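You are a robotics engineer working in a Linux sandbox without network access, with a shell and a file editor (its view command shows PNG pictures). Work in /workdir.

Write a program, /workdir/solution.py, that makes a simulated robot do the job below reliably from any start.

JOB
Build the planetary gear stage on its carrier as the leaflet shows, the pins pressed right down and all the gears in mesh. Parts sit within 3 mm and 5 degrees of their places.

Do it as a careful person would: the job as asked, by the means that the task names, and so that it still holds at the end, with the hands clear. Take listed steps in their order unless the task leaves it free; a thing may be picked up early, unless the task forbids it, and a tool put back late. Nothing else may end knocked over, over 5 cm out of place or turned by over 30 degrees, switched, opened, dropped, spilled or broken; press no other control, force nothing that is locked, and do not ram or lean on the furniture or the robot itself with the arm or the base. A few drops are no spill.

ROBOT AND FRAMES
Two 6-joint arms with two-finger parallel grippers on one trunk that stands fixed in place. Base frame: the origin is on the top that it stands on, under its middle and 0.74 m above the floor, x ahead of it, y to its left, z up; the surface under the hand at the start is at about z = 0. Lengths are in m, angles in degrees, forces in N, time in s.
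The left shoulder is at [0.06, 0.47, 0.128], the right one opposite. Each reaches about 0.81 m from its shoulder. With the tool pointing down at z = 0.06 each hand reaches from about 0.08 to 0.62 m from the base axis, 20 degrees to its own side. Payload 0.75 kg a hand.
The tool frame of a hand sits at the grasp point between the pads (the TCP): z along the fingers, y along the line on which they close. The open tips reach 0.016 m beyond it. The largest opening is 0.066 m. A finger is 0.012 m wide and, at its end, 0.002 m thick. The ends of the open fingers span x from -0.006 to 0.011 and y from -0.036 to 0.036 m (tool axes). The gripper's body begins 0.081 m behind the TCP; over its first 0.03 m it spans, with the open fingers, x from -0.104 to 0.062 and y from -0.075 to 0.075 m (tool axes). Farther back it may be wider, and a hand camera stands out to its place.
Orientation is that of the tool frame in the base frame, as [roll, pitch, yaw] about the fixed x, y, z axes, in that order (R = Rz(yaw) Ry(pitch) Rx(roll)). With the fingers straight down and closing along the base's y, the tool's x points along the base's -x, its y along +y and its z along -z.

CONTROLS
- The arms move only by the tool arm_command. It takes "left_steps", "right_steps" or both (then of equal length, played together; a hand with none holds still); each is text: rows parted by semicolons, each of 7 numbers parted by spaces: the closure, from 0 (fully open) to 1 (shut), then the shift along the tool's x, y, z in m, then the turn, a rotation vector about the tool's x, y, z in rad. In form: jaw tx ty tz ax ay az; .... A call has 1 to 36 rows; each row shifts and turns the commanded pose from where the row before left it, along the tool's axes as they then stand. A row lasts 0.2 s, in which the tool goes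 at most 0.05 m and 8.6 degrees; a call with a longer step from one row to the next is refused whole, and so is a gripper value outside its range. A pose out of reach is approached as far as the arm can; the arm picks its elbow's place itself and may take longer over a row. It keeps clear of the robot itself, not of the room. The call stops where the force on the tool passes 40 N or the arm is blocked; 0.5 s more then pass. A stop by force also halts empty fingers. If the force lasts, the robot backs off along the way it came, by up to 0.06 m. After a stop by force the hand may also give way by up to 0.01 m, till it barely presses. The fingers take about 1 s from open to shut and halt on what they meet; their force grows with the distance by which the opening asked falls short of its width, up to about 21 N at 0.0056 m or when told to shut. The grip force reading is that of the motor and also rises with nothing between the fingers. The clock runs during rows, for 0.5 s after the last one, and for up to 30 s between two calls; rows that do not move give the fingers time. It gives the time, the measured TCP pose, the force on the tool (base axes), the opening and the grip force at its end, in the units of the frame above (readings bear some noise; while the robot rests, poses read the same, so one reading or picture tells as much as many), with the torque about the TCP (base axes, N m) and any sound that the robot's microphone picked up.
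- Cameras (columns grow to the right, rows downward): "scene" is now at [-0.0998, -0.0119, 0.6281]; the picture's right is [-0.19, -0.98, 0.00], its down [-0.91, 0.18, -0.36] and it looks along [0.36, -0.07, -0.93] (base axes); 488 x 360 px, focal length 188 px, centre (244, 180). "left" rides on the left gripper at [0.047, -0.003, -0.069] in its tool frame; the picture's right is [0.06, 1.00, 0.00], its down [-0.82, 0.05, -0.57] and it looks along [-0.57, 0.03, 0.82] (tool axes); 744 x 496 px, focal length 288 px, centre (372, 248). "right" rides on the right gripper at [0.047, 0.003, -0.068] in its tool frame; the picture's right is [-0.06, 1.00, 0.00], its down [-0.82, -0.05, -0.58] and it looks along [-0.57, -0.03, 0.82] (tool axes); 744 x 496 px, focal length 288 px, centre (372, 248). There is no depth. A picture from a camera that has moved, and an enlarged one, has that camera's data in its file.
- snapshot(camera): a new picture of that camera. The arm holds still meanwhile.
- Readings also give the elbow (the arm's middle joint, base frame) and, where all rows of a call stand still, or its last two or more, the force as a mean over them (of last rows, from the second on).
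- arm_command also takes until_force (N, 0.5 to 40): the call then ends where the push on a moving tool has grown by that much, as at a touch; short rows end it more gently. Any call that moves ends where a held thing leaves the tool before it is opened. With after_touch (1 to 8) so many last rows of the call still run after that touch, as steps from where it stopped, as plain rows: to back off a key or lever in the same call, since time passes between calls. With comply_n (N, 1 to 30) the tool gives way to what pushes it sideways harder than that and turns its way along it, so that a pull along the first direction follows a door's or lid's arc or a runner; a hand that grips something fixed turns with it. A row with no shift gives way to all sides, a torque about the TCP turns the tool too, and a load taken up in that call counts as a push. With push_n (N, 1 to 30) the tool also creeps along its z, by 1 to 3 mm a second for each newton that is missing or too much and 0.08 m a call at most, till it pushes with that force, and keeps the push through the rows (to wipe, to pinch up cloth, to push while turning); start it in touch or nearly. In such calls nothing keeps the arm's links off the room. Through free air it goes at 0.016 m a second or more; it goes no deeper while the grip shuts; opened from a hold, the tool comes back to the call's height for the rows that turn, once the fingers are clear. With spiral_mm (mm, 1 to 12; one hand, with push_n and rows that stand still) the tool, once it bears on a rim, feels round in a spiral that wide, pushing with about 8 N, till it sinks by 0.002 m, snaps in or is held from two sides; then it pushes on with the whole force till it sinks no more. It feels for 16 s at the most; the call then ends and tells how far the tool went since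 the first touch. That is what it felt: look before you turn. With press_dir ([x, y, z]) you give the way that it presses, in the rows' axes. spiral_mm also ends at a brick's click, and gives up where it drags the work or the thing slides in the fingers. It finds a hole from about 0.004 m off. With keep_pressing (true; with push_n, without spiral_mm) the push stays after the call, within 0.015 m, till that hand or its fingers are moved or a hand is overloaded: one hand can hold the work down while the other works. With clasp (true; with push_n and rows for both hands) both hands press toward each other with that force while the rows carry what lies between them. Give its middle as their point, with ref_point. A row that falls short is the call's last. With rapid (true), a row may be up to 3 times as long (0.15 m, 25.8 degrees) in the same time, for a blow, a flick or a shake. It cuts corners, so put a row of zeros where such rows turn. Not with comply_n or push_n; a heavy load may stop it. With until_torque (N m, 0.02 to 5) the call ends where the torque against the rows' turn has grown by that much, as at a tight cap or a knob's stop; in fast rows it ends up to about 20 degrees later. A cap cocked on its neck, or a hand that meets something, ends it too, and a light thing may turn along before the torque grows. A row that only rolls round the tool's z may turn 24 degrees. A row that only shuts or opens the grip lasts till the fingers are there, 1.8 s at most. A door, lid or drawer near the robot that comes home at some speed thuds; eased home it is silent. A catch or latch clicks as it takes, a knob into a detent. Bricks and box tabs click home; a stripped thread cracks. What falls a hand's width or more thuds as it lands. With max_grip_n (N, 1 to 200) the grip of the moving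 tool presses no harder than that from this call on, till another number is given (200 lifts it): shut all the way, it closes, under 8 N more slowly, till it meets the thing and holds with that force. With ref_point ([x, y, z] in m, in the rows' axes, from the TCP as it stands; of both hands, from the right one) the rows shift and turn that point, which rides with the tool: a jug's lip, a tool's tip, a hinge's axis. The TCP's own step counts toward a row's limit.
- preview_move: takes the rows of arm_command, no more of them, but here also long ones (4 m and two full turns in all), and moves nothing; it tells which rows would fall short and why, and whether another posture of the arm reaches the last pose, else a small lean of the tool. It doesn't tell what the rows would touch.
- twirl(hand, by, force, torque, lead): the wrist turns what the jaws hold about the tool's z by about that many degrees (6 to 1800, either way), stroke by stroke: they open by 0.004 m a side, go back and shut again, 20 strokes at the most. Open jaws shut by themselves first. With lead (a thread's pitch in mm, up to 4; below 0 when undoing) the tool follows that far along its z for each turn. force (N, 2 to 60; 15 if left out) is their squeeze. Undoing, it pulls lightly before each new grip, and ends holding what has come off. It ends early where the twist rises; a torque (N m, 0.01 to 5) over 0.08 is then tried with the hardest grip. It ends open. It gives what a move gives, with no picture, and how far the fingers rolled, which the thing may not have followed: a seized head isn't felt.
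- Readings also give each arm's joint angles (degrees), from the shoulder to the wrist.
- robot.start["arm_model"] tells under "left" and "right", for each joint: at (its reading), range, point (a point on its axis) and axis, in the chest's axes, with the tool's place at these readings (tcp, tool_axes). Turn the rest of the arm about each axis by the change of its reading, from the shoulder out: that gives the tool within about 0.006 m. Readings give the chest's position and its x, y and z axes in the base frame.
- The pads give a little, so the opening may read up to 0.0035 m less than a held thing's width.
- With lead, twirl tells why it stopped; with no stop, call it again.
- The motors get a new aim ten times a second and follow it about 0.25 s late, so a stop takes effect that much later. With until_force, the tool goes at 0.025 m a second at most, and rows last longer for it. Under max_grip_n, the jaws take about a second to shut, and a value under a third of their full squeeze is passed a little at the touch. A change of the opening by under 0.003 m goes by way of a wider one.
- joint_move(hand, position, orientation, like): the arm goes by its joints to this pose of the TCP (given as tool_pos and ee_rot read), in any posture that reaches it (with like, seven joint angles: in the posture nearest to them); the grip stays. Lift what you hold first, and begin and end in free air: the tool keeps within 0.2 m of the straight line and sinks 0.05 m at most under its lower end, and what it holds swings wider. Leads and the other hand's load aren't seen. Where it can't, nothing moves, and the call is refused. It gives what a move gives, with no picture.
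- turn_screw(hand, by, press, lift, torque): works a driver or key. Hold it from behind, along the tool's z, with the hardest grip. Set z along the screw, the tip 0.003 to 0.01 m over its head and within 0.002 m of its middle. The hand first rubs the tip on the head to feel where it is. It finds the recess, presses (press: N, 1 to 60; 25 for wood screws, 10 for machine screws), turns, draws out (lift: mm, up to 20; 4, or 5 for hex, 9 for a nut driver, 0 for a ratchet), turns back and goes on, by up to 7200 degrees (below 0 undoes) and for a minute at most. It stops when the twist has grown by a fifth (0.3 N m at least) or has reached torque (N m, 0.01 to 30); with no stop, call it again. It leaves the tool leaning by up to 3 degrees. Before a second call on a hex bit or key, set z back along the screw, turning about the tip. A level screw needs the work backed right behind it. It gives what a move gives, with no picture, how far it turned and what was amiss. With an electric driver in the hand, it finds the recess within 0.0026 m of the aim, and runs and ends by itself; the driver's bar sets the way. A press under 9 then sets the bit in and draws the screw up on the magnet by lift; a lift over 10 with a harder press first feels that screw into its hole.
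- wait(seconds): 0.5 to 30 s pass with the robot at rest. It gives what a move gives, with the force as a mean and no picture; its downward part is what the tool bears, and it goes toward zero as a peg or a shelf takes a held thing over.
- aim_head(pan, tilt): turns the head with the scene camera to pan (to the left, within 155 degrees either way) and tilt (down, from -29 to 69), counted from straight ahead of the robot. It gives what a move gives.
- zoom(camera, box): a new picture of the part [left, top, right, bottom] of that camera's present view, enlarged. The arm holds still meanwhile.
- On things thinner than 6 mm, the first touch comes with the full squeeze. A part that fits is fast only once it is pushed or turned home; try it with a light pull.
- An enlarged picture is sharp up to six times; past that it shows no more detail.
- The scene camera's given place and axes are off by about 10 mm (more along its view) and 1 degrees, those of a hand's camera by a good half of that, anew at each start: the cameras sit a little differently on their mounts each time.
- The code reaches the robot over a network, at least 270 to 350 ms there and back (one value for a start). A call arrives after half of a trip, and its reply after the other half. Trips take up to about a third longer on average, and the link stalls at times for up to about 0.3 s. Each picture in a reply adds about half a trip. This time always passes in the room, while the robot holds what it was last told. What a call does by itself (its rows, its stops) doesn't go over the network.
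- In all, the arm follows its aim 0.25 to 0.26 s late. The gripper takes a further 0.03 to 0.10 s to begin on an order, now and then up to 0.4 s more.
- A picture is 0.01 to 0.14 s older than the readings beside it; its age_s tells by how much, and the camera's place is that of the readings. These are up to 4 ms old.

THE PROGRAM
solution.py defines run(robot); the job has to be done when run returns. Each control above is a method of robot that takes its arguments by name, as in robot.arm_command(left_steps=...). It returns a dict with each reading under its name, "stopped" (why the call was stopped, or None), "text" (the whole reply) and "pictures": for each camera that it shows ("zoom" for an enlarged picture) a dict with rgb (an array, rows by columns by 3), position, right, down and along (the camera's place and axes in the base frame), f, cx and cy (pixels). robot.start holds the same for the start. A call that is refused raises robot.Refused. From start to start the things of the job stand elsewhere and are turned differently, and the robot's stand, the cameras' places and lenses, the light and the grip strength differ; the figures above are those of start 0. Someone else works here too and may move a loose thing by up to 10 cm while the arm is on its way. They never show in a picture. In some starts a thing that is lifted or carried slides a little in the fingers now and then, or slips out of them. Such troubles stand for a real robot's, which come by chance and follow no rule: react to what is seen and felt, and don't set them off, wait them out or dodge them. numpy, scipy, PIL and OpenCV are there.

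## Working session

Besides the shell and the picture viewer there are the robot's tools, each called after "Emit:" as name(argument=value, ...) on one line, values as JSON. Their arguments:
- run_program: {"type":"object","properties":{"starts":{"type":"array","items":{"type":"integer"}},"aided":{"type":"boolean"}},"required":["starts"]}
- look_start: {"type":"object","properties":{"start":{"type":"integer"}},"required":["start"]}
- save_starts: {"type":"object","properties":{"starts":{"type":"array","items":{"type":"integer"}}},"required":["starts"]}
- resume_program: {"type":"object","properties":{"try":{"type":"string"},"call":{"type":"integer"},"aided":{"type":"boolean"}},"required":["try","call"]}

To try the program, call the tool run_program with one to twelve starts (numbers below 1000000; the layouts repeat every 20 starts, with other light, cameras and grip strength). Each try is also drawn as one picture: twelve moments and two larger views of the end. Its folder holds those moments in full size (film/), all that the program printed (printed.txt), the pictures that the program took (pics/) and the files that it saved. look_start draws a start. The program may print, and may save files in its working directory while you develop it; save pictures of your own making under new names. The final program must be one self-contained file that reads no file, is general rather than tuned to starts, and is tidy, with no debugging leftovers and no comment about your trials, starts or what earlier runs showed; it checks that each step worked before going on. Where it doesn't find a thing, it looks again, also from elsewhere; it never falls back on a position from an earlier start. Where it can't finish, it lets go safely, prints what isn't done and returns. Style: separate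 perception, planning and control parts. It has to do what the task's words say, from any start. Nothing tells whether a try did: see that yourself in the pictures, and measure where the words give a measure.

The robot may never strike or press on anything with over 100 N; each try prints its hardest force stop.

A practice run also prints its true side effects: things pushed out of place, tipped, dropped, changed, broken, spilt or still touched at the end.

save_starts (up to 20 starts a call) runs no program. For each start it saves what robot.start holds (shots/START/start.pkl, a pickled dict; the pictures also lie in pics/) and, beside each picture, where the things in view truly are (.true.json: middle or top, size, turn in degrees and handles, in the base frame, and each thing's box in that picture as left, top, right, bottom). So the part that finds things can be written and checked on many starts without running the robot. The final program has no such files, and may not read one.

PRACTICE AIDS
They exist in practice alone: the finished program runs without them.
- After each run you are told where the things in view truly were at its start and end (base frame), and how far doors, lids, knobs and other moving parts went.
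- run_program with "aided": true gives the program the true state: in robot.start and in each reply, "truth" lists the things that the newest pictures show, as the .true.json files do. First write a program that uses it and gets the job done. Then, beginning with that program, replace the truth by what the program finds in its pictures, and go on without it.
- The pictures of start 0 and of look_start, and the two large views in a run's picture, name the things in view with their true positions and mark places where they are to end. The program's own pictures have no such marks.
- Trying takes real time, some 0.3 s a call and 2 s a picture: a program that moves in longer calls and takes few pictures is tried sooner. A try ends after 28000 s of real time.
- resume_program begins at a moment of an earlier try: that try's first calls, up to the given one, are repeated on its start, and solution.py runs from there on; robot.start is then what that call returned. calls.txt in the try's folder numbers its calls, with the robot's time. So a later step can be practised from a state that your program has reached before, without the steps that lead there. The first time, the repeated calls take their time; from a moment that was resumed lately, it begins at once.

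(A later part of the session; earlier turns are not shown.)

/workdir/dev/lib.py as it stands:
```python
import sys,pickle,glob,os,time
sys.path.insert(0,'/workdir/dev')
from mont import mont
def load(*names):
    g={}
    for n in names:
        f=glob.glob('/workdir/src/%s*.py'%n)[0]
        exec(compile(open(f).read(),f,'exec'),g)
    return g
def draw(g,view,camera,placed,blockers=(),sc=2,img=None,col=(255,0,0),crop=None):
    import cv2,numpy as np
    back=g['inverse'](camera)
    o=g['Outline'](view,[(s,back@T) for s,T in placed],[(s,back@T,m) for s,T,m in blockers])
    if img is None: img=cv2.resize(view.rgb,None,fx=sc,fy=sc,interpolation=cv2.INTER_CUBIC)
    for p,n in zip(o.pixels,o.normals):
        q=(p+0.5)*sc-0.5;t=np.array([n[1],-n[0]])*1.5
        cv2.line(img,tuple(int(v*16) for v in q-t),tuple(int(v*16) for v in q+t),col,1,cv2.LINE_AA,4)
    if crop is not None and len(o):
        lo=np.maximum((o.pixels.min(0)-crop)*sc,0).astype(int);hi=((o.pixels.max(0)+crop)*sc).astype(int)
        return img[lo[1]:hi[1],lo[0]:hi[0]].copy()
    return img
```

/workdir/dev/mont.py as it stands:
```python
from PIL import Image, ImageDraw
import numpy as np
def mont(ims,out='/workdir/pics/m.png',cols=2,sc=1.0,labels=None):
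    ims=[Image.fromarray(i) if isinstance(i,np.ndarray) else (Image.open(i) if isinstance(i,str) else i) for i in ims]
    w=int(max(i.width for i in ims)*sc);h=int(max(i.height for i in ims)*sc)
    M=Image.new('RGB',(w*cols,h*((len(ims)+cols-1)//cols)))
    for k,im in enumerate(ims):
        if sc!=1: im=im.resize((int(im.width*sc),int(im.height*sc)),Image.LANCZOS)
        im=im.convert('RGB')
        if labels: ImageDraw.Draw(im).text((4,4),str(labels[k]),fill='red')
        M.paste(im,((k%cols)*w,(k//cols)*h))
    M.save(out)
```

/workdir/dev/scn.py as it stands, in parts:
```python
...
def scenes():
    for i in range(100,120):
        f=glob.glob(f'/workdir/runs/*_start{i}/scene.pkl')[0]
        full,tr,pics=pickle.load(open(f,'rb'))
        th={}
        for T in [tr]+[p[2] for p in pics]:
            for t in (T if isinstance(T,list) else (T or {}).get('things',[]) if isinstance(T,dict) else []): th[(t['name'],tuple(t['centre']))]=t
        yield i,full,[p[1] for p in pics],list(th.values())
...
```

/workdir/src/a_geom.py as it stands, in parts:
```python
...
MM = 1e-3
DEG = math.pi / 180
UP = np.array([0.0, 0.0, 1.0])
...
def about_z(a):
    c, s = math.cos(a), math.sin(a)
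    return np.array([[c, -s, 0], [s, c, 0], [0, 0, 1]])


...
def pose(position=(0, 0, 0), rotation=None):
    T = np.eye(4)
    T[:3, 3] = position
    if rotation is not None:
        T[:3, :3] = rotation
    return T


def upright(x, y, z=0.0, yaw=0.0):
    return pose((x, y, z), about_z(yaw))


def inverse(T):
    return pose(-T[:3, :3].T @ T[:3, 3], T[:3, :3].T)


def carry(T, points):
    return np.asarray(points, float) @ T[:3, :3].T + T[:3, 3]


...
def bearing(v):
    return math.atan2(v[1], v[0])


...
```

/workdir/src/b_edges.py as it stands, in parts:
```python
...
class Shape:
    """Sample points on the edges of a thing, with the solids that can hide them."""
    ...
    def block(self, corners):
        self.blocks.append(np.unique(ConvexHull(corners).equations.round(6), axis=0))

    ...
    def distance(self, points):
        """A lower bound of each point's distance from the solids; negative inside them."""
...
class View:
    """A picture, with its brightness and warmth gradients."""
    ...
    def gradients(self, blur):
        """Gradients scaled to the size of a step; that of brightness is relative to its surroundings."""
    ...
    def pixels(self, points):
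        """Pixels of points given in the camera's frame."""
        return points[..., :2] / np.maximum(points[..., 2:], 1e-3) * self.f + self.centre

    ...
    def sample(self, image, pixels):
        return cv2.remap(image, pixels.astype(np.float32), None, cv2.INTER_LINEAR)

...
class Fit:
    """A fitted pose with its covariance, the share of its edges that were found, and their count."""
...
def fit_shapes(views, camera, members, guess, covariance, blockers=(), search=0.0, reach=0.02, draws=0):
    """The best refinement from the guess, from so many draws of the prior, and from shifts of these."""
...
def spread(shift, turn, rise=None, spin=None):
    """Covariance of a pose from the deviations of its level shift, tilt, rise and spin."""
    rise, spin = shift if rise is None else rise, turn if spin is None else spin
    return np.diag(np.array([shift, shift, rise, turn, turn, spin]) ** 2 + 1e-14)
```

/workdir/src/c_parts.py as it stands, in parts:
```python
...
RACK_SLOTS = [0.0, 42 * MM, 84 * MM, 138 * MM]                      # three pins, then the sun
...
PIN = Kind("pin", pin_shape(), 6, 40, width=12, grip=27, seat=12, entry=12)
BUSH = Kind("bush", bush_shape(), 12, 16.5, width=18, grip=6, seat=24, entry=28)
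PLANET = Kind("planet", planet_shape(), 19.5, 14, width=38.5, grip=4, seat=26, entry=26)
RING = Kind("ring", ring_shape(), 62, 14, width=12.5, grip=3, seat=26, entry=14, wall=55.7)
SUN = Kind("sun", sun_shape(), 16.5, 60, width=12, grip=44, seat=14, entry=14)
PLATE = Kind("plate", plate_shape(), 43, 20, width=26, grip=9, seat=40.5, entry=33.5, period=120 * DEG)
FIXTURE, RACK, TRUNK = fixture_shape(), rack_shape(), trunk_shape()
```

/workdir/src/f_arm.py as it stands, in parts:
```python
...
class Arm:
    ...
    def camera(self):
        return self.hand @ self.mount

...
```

View /workdir/pics/m.png

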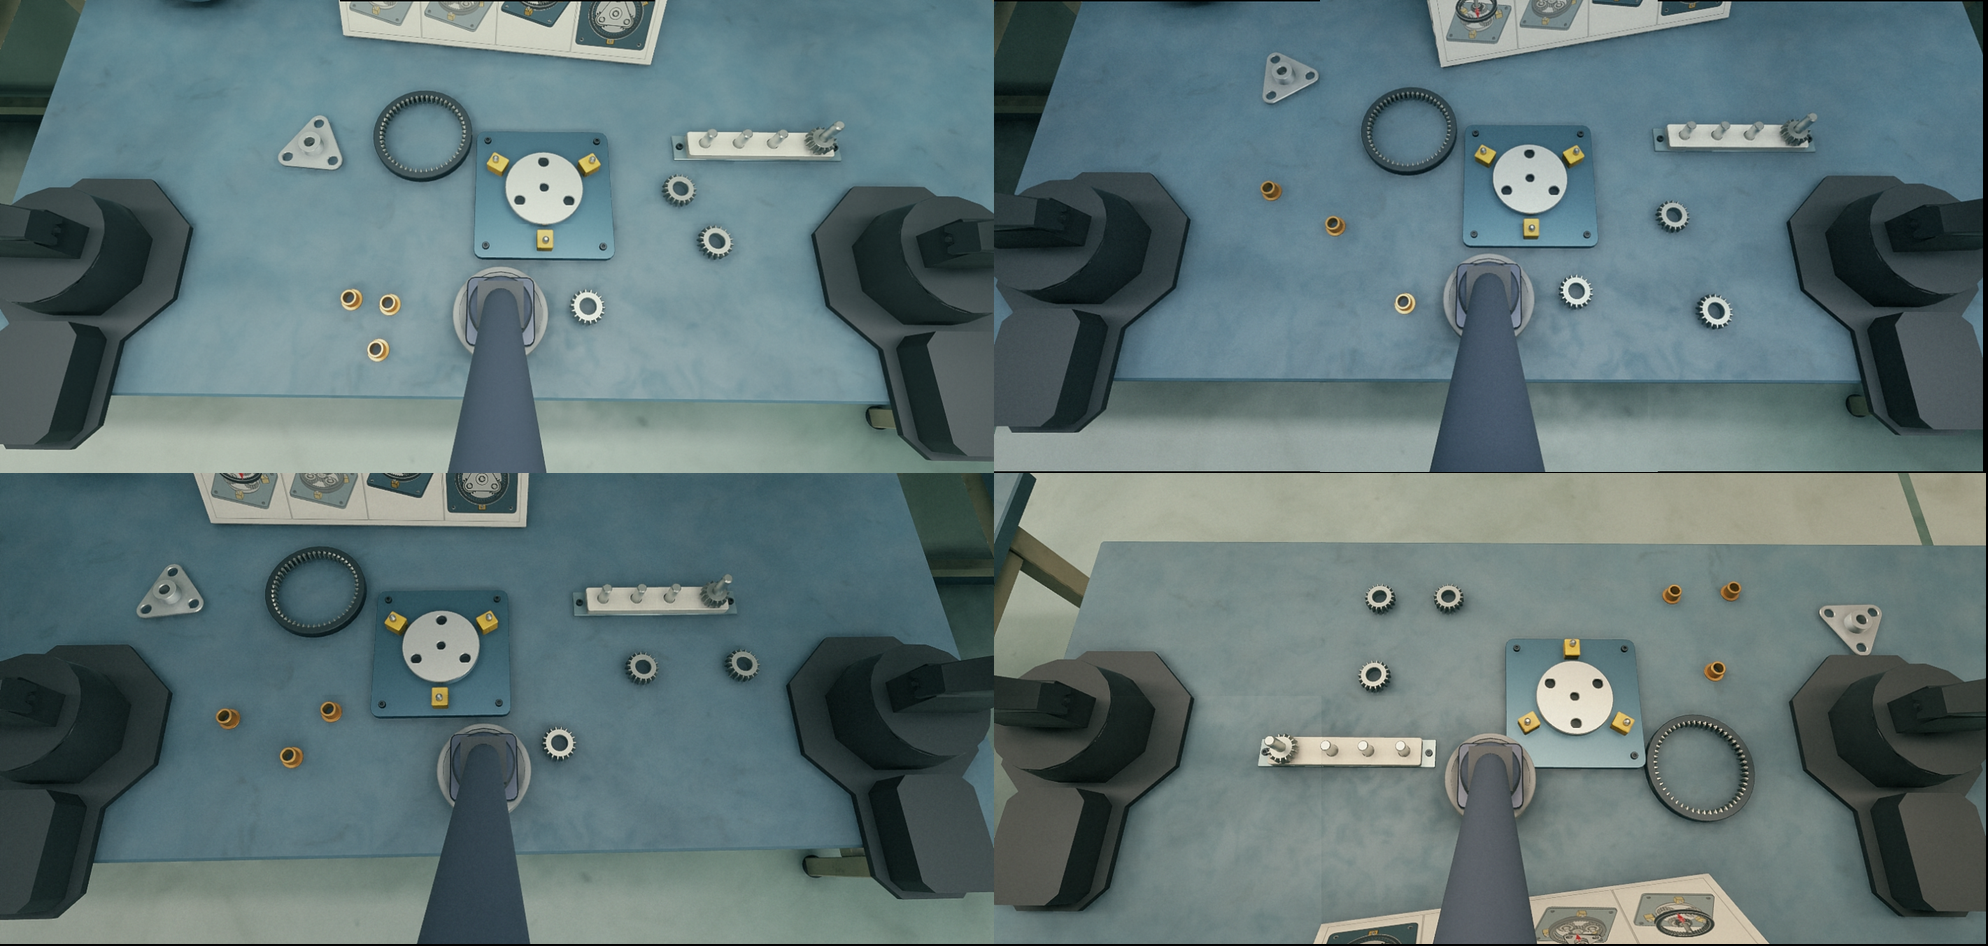

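View /workdir/pics/m2.png

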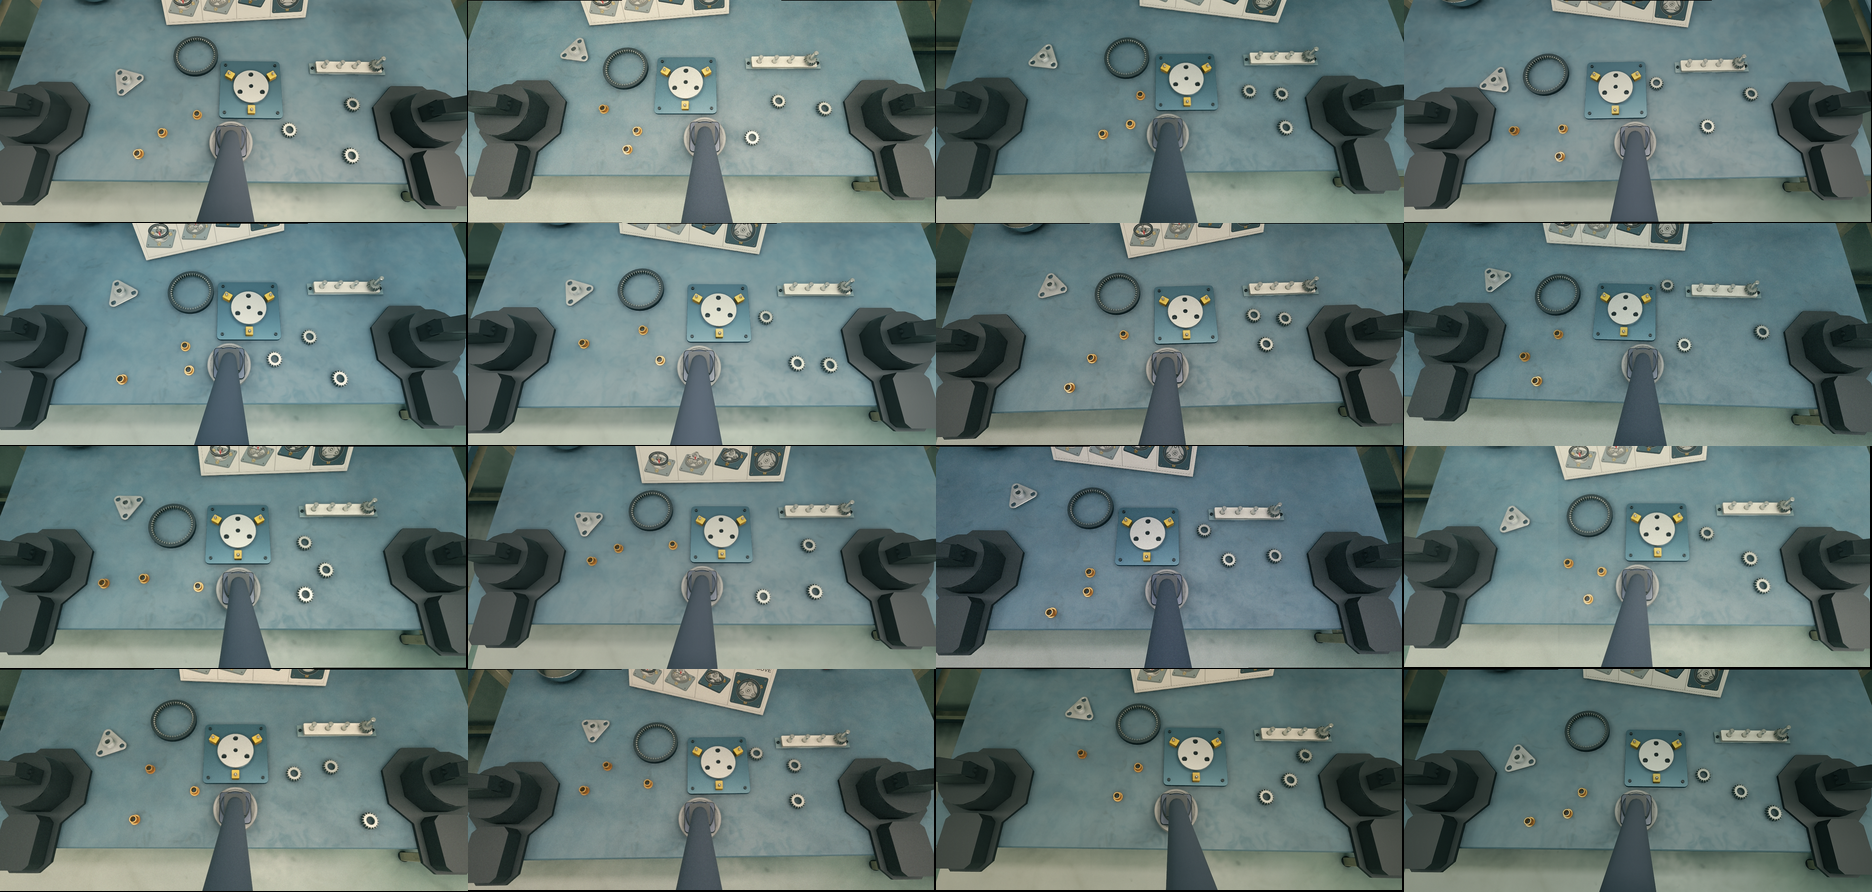

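```bash
cd /workdir; cat > src/d_scene.py <<'EOF'


# ======================================================================================
# Perception: finding things in the head camera's view of the bench
# ======================================================================================

BENCH_AREA = np.array([[-0.18, -0.54], [0.43, 0.54]])


def stitch(pictures):
    """One picture from enlarged parts of the same view."""
    f = min(p["f"] for p in pictures)
    low = np.min([np.array([-p["cx"], -p["cy"]]) / p["f"] for p in pictures], 0)
    high = np.max([(np.array(p["rgb"].shape[1::-1]) - [p["cx"], p["cy"]]) / p["f"] for p in pictures], 0)
    (width, height), (cx, cy) = ((high - low) * f).astype(int), -low * f
    rgb = np.empty((height, width, 3), np.uint8)
    rgb[:] = np.median(np.vstack([p["rgb"][::8, ::8, :3].reshape(-1, 3) for p in pictures]), 0)
    for p in pictures:
        s = f / p["f"]
        placing = np.array([[s, 0, cx - 0.5 - s * (p["cx"] - 0.5)], [0, s, cy - 0.5 - s * (p["cy"] - 0.5)]])
        cv2.warpAffine(np.ascontiguousarray(p["rgb"][:, :, :3]), placing, (width, height), rgb,
                       cv2.INTER_LINEAR, cv2.BORDER_TRANSPARENT)
    return dict(pictures[0], rgb=rgb, f=f, cx=cx, cy=cy)


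class Overview:
    """A view of the whole bench. Things are sought by their plan and confirmed by their edges."""

    CELL = 2 * MM

    def __init__(self, view):
        self.view, self.camera = view, view.reported
        self.grid = np.stack(np.meshgrid(*[np.arange(a, b, self.CELL) for a, b in BENCH_AREA.T], indexing="ij"), -1)
        smooth = cv2.GaussianBlur(view.channels, (0, 0), 1.0)
        rows, columns = self.grid.shape[:2]
        brightness, warmth = np.median(self.plan(smooth, 0)[rows // 4:-rows // 6, columns // 6:-columns // 6], (0, 1))
        self.lighter = smooth[..., 0] / brightness
        self.warmer = smooth[..., 1] - warmth
        self.foreign = np.clip(np.maximum((self.warmer - 0.02) / 0.06, (0.75 - self.lighter) / 0.2), 0, 1)

    def plan(self, image, z):
        """The image as seen from above, for things at the height z."""
        points = np.dstack([self.grid, np.full(self.grid.shape[:2], z)])
        return self.view.sample(image.astype(np.float32), self.view.pixels(carry(inverse(self.camera), points)))

    def likely_places(self, shape, z, yaws, count):
        """Poses at which the shape's section at z lies on something foreign, with bare bench around it."""
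        plan = self.plan(self.foreign, z)
        s = np.arange(-50, 51) * self.CELL
        cells = np.stack(np.meshgrid(s, s, [z], indexing="ij"), -1).reshape(-1, 3)
        middle = cells[shape.distance(cells) < 0].mean(0) * [1, 1, 0]
        scores = []
        for yaw in yaws:
            gap = shape.distance(cells @ about_z(yaw) + middle).reshape(len(s), -1)
            inside, around = gap < 0, (gap > 2 * MM) & (gap < 8 * MM)
            scores.append(cv2.filter2D(plan, -1, (inside / inside.sum() - 0.7 * around / around.sum()).astype(np.float32)))
        best = np.max(scores, 0)
        peaks = np.argwhere((best >= cv2.dilate(best, np.ones((11, 11)))) & (best > 0.3))
        peaks = sorted(map(tuple, peaks), key=lambda cell: -best[cell])[:count]
        return [(upright(*self.grid[cell], 0, yaws[np.argmax([score[cell] for score in scores])]), middle) for cell in peaks]

    def find(self, members, z, period=0.0, count=4, blockers=()):
        """Fits of a group whose first shape's section at z repeats after the turn period; the best first."""
        yaws = np.arange(0, period, 6 * DEG) if period else [0.0]
        turns = np.arange(0, 6.28, period) if period else [0.0]
        fits = []
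        for T, middle in self.likely_places(members[0][0], z, yaws, count):
            guesses = [T @ upright(0, 0, 0, turn) @ pose(-middle) for turn in turns]
            prior = spread(4 * MM, 1 * DEG, 8 * MM, 4 * DEG if period else 0)
            fit = max((fit_shapes([self.view], self.camera, members, guess, prior, blockers, reach=0.012)
                       for guess in guesses), key=lambda fit: fit.score)
            fits.append(Fit(self.on_bench(fit.T, z), fit.covariance, fit.score, fit.count))
        return sorted(fits, key=lambda fit: -fit.score)

    def on_bench(self, T, z):
        """The upright pose on the bench that looks like T."""
        eye, seen = self.camera[:3, 3], carry(T, UP * z)
        x, y, _ = eye + (seen - eye) * (eye[2] - z) / (eye[2] - seen[2])
        return upright(x, y, 0, bearing(T[:3, 0]))

    def leaflet(self):
        """A solid around the printed tent card: the large, light patches with much detail on them."""
        light = self.plan((self.warmer > 0.06) & (self.lighter > 0.85), 0) > 0.5
        detail = self.plan(np.linalg.norm(self.view.gradients(0.8)[..., ::2], axis=2) > 0.15, 0)
        card = Shape()
        for contour in cv2.findContours(light.astype(np.uint8), cv2.RETR_EXTERNAL, cv2.CHAIN_APPROX_SIMPLE)[0]:
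            hull = cv2.convexHull(contour)[:, 0]
            inside = cv2.erode(cv2.fillConvexPoly(np.zeros(light.shape, np.uint8), hull, 1), np.ones((5, 5))) > 0
            foot = self.grid[hull[:, 1], hull[:, 0]]
            at_border = (np.abs(foot[:, 0, None] - BENCH_AREA[:, 0]) < 0.02).any()
            if at_border and np.ptp(foot[:, 1]) > 0.1 and inside.any() and detail[inside].mean() > 0.06:
                away = np.array([np.sign(foot[:, 0].mean()), 0])
                card.block([(*(corner + back * away), z) for corner in foot for back, z in ((0, 0), (0.09, 0.27), (0.2, 0))])
        return card
EOF
cd dev; cat > t_scene.py <<'EOF'
from scn import scenes
from lib import *
g=load('a_','b_','c_','d_');globals().update(g)
np.set_printoptions(precision=2,suppress=True,linewidth=200)
names={BUSH:'flanged bronze bush',PLANET:'planet gear',RING:'ring gear',PLATE:'carrier plate'}
ims=[]
for i,full,pics,th in scenes():
    t0=time.time()
    o=Overview(View(stitch(pics)))
    bl=[(TRUNK,pose(),5*MM)]
    fx=o.find([(FIXTURE,pose())],20*MM,120*DEG,3,bl)
    rk=o.find([(RACK,pose())]+[(k.shape,pose((x,0,z))) for k,x,z in zip([PIN]*3+[SUN],RACK_SLOTS,[.004]*3+[.006])],15*MM,180*DEG,3,bl)
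    sun=[t for t in th if t['name']=='sun gear shaft'][0]
    line='%d fix %s %s yaw %.1f rack %s err %s'%(i,np.array([f.score for f in fx]),fx[0].T[:2,3]*1e3,bearing(fx[0].T[:3,0])/DEG,np.array([f.score for f in rk]),((carry(rk[0].T,[.138,0,0])-sun['centre'])[:2]*1e3).round(0))
    im=o.view.rgb.copy()
    for k,z,n in((BUSH,8,8),(PLANET,13,8),(RING,13,3),(PLATE,5,4)):
        fs=o.find([(k.shape,pose())],z*MM,k.period,n,bl)
        T=np.array([t['centre'][:2] for t in th if t['name']==names[k]])
        e=[np.linalg.norm(T-f.T[:2,3],axis=1).min() for f in fs]
        good=[f.score for f,d in zip(fs,e) if d<0.03];bad=[f.score for f,d in zip(fs,e) if d>=0.03]
        line+=' | %s %d %.2f/%.2f'%(k.name,len(good),min(good+[9]),max(bad+[0]))
    c=o.leaflet();line+=' card %d %.1fs'%(len(c.blocks),time.time()-t0)
    print(line)
    pl=o.plan(o.foreign,0.01);P=np.dstack([o.grid,np.full(pl.shape,0.002)]).reshape(-1,3)
    im=np.dstack([pl*255]*3).astype(np.uint8);im[(c.distance(P)<0).reshape(pl.shape),1]=0
    ims.append(im[::-1,::-1].copy())
mont(ims,cols=4,sc=0.85)
EOF
python3 t_scene.py
```

```text
100 fix [0. 0. 0.] [147.9 -42. ] yaw 0.0 rack [0. 0. 0.] err [ -9. 144.] | bush 3 0.00/0.00 | planet 3 0.00/0.00 | ring 1 0.00/0.00 | plate 1 0.00/0.00 card 1 1.1s
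101 fix [0. 0. 0.] [145.9 -54. ] yaw 0.0 rack [0. 0. 0.] err [-11. 116.] | bush 2 0.00/0.00 | planet 3 0.00/0.00 | ring 1 0.00/0.00 | plate 1 0.00/0.00 card 1 1.1s
102 fix [0. 0. 0.] [161.9  44. ] yaw 0.0 rack [0. 0. 0.] err [  7. 130.] | bush 2 0.00/0.00 | planet 3 0.00/0.00 | ring 1 0.00/0.00 | plate 1 0.00/0.00 card 1 1.1s
103 fix [0. 0. 0.] [171.9 -40. ] yaw 0.0 rack [0. 0. 0.] err [ 17. 148.] | bush 3 0.00/0.00 | planet 3 0.00/0.00 | ring 1 0.00/0.00 | plate 1 0.00/0.00 card 1 1.1s
104 fix [0.2 0.  0. ] [ 427.91 -294.53] yaw 71.3 rack [0. 0. 0.] err [  1. 136.] | bush 2 0.00/0.00 | planet 3 0.00/0.00 | ring 1 0.00/0.00 | plate 1 0.00/0.00 card 1 1.1s
105 fix [0. 0. 0.] [147.9  60. ] yaw 0.0 rack [0. 0. 0.] err [ -3. 154.] | bush 2 0.00/0.00 | planet 3 0.00/0.00 | ring 1 0.00/0.00 | plate 1 0.00/0.00 card 1 1.1s
106 fix [0. 0. 0.] [153.9 -38. ] yaw 0.0 rack [0. 0. 0.] err [ -1. 146.] | bush 2 0.00/0.00 | planet 3 0.00/0.00 | ring 1 0.00/0.00 | plate 1 0.00/0.00 card 1 1.1s
107 fix [0. 0. 0.] [147.9 -40. ] yaw 0.0 rack [0. 0. 0.] err [ -5. 144.] | bush 2 0.00/0.00 | planet 3 0.00/0.00 | ring 1 0.00/0.00 | plate 1 0.00/0.00 card 1 1.2s
108 fix [0. 0. 0.] [143.9 -38. ] yaw 0.0 rack [0. 0. 0.] err [ -1. 148.] | bush 2 0.00/0.00 | planet 3 0.00/0.00 | ring 1 0.00/0.00 | plate 1 0.00/0.19 card 1 1.2s
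109 fix [0. 0. 0.] [153.9  38. ] yaw 0.0 rack [0. 0. 0.] err [ -9. 122.] | bush 3 0.00/0.00 | planet 3 0.00/0.00 | ring 1 0.00/0.00 | plate 1 0.00/0.00 card 1 1.2s
110 fix [0. 0. 0.] [151.9 -10. ] yaw 0.0 rack [0. 0. 0.] err [-367.  -16.] | bush 3 0.00/0.00 | planet 3 0.00/0.00 | ring 1 0.00/0.00 | plate 1 0.00/0.00 card 1 1.3s
111 fix [0. 0. 0.] [161.9  72. ] yaw 0.0 rack [0. 0. 0.] err [ 11. 144.] | bush 1 0.00/0.00 | planet 3 0.00/0.00 | ring 1 0.00/0.24 | plate 0 9.00/0.00 card 1 1.2s
112 fix [0. 0. 0.] [153.9 -46. ] yaw 0.0 rack [0. 0. 0.] err [  1. 142.] | bush 3 0.00/0.00 | planet 3 0.00/0.00 | ring 1 0.00/0.00 | plate 1 0.00/0.00 card 1 1.2s
113 fix [0.13 0.   0.  ] [423.9  320.13] yaw 39.9 rack [0. 0. 0.] err [-11. 142.] | bush 3 0.00/0.00 | planet 3 0.00/0.00 | ring 1 0.00/0.00 | plate 1 0.00/0.00 card 1 1.2s
114 fix [0. 0. 0.] [155.9 -48. ] yaw 0.0 rack [0. 0. 0.] err [  1. 128.] | bush 2 0.00/0.00 | planet 3 0.00/0.00 | ring 1 0.00/0.00 | plate 1 0.00/0.00 card 1 1.2s
115 fix [0. 0. 0.] [161.9  -2. ] yaw 0.0 rack [0. 0. 0.] err [ 11. 114.] | bush 4 0.00/0.00 | planet 3 0.00/0.00 | ring 1 0.00/0.00 | plate 1 0.00/0.00 card 1 1.2s
116 fix [0. 0. 0.] [  95.95 -100.08] yaw 60.0 rack [0. 0. 0.] err [ -5. -16.] | bush 3 0.00/0.00 | planet 3 0.00/0.00 | ring 1 0.00/0.00 | plate 1 0.00/0.00 card 2 1.2s
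117 fix [0.16 0.   0.  ] [429.75 451.39] yaw -91.4 rack [0. 0. 0.] err [-25. 154.] | bush 4 0.00/0.00 | planet 3 0.00/0.00 | ring 0 9.00/0.00 | plate 0 9.00/0.00 card 1 1.2s
118 fix [0. 0. 0.] [151.9 -66. ] yaw 0.0 rack [0. 0. 0.] err [ -5. 112.] | bush 3 0.00/0.00 | planet 3 0.00/0.00 | ring 1 0.00/0.00 | plate 1 0.00/0.00 card 1 1.1s
119 fix [0. 0. 0.] [151.9 -44. ] yaw 0.0 rack [0. 0. 0.] err [ -5. 144.] | bush 3 0.00/0.00 | planet 3 0.00/0.00 | ring 1 0.00/0.00 | plate 1 0.00/0.00 card 1 1.2s
```

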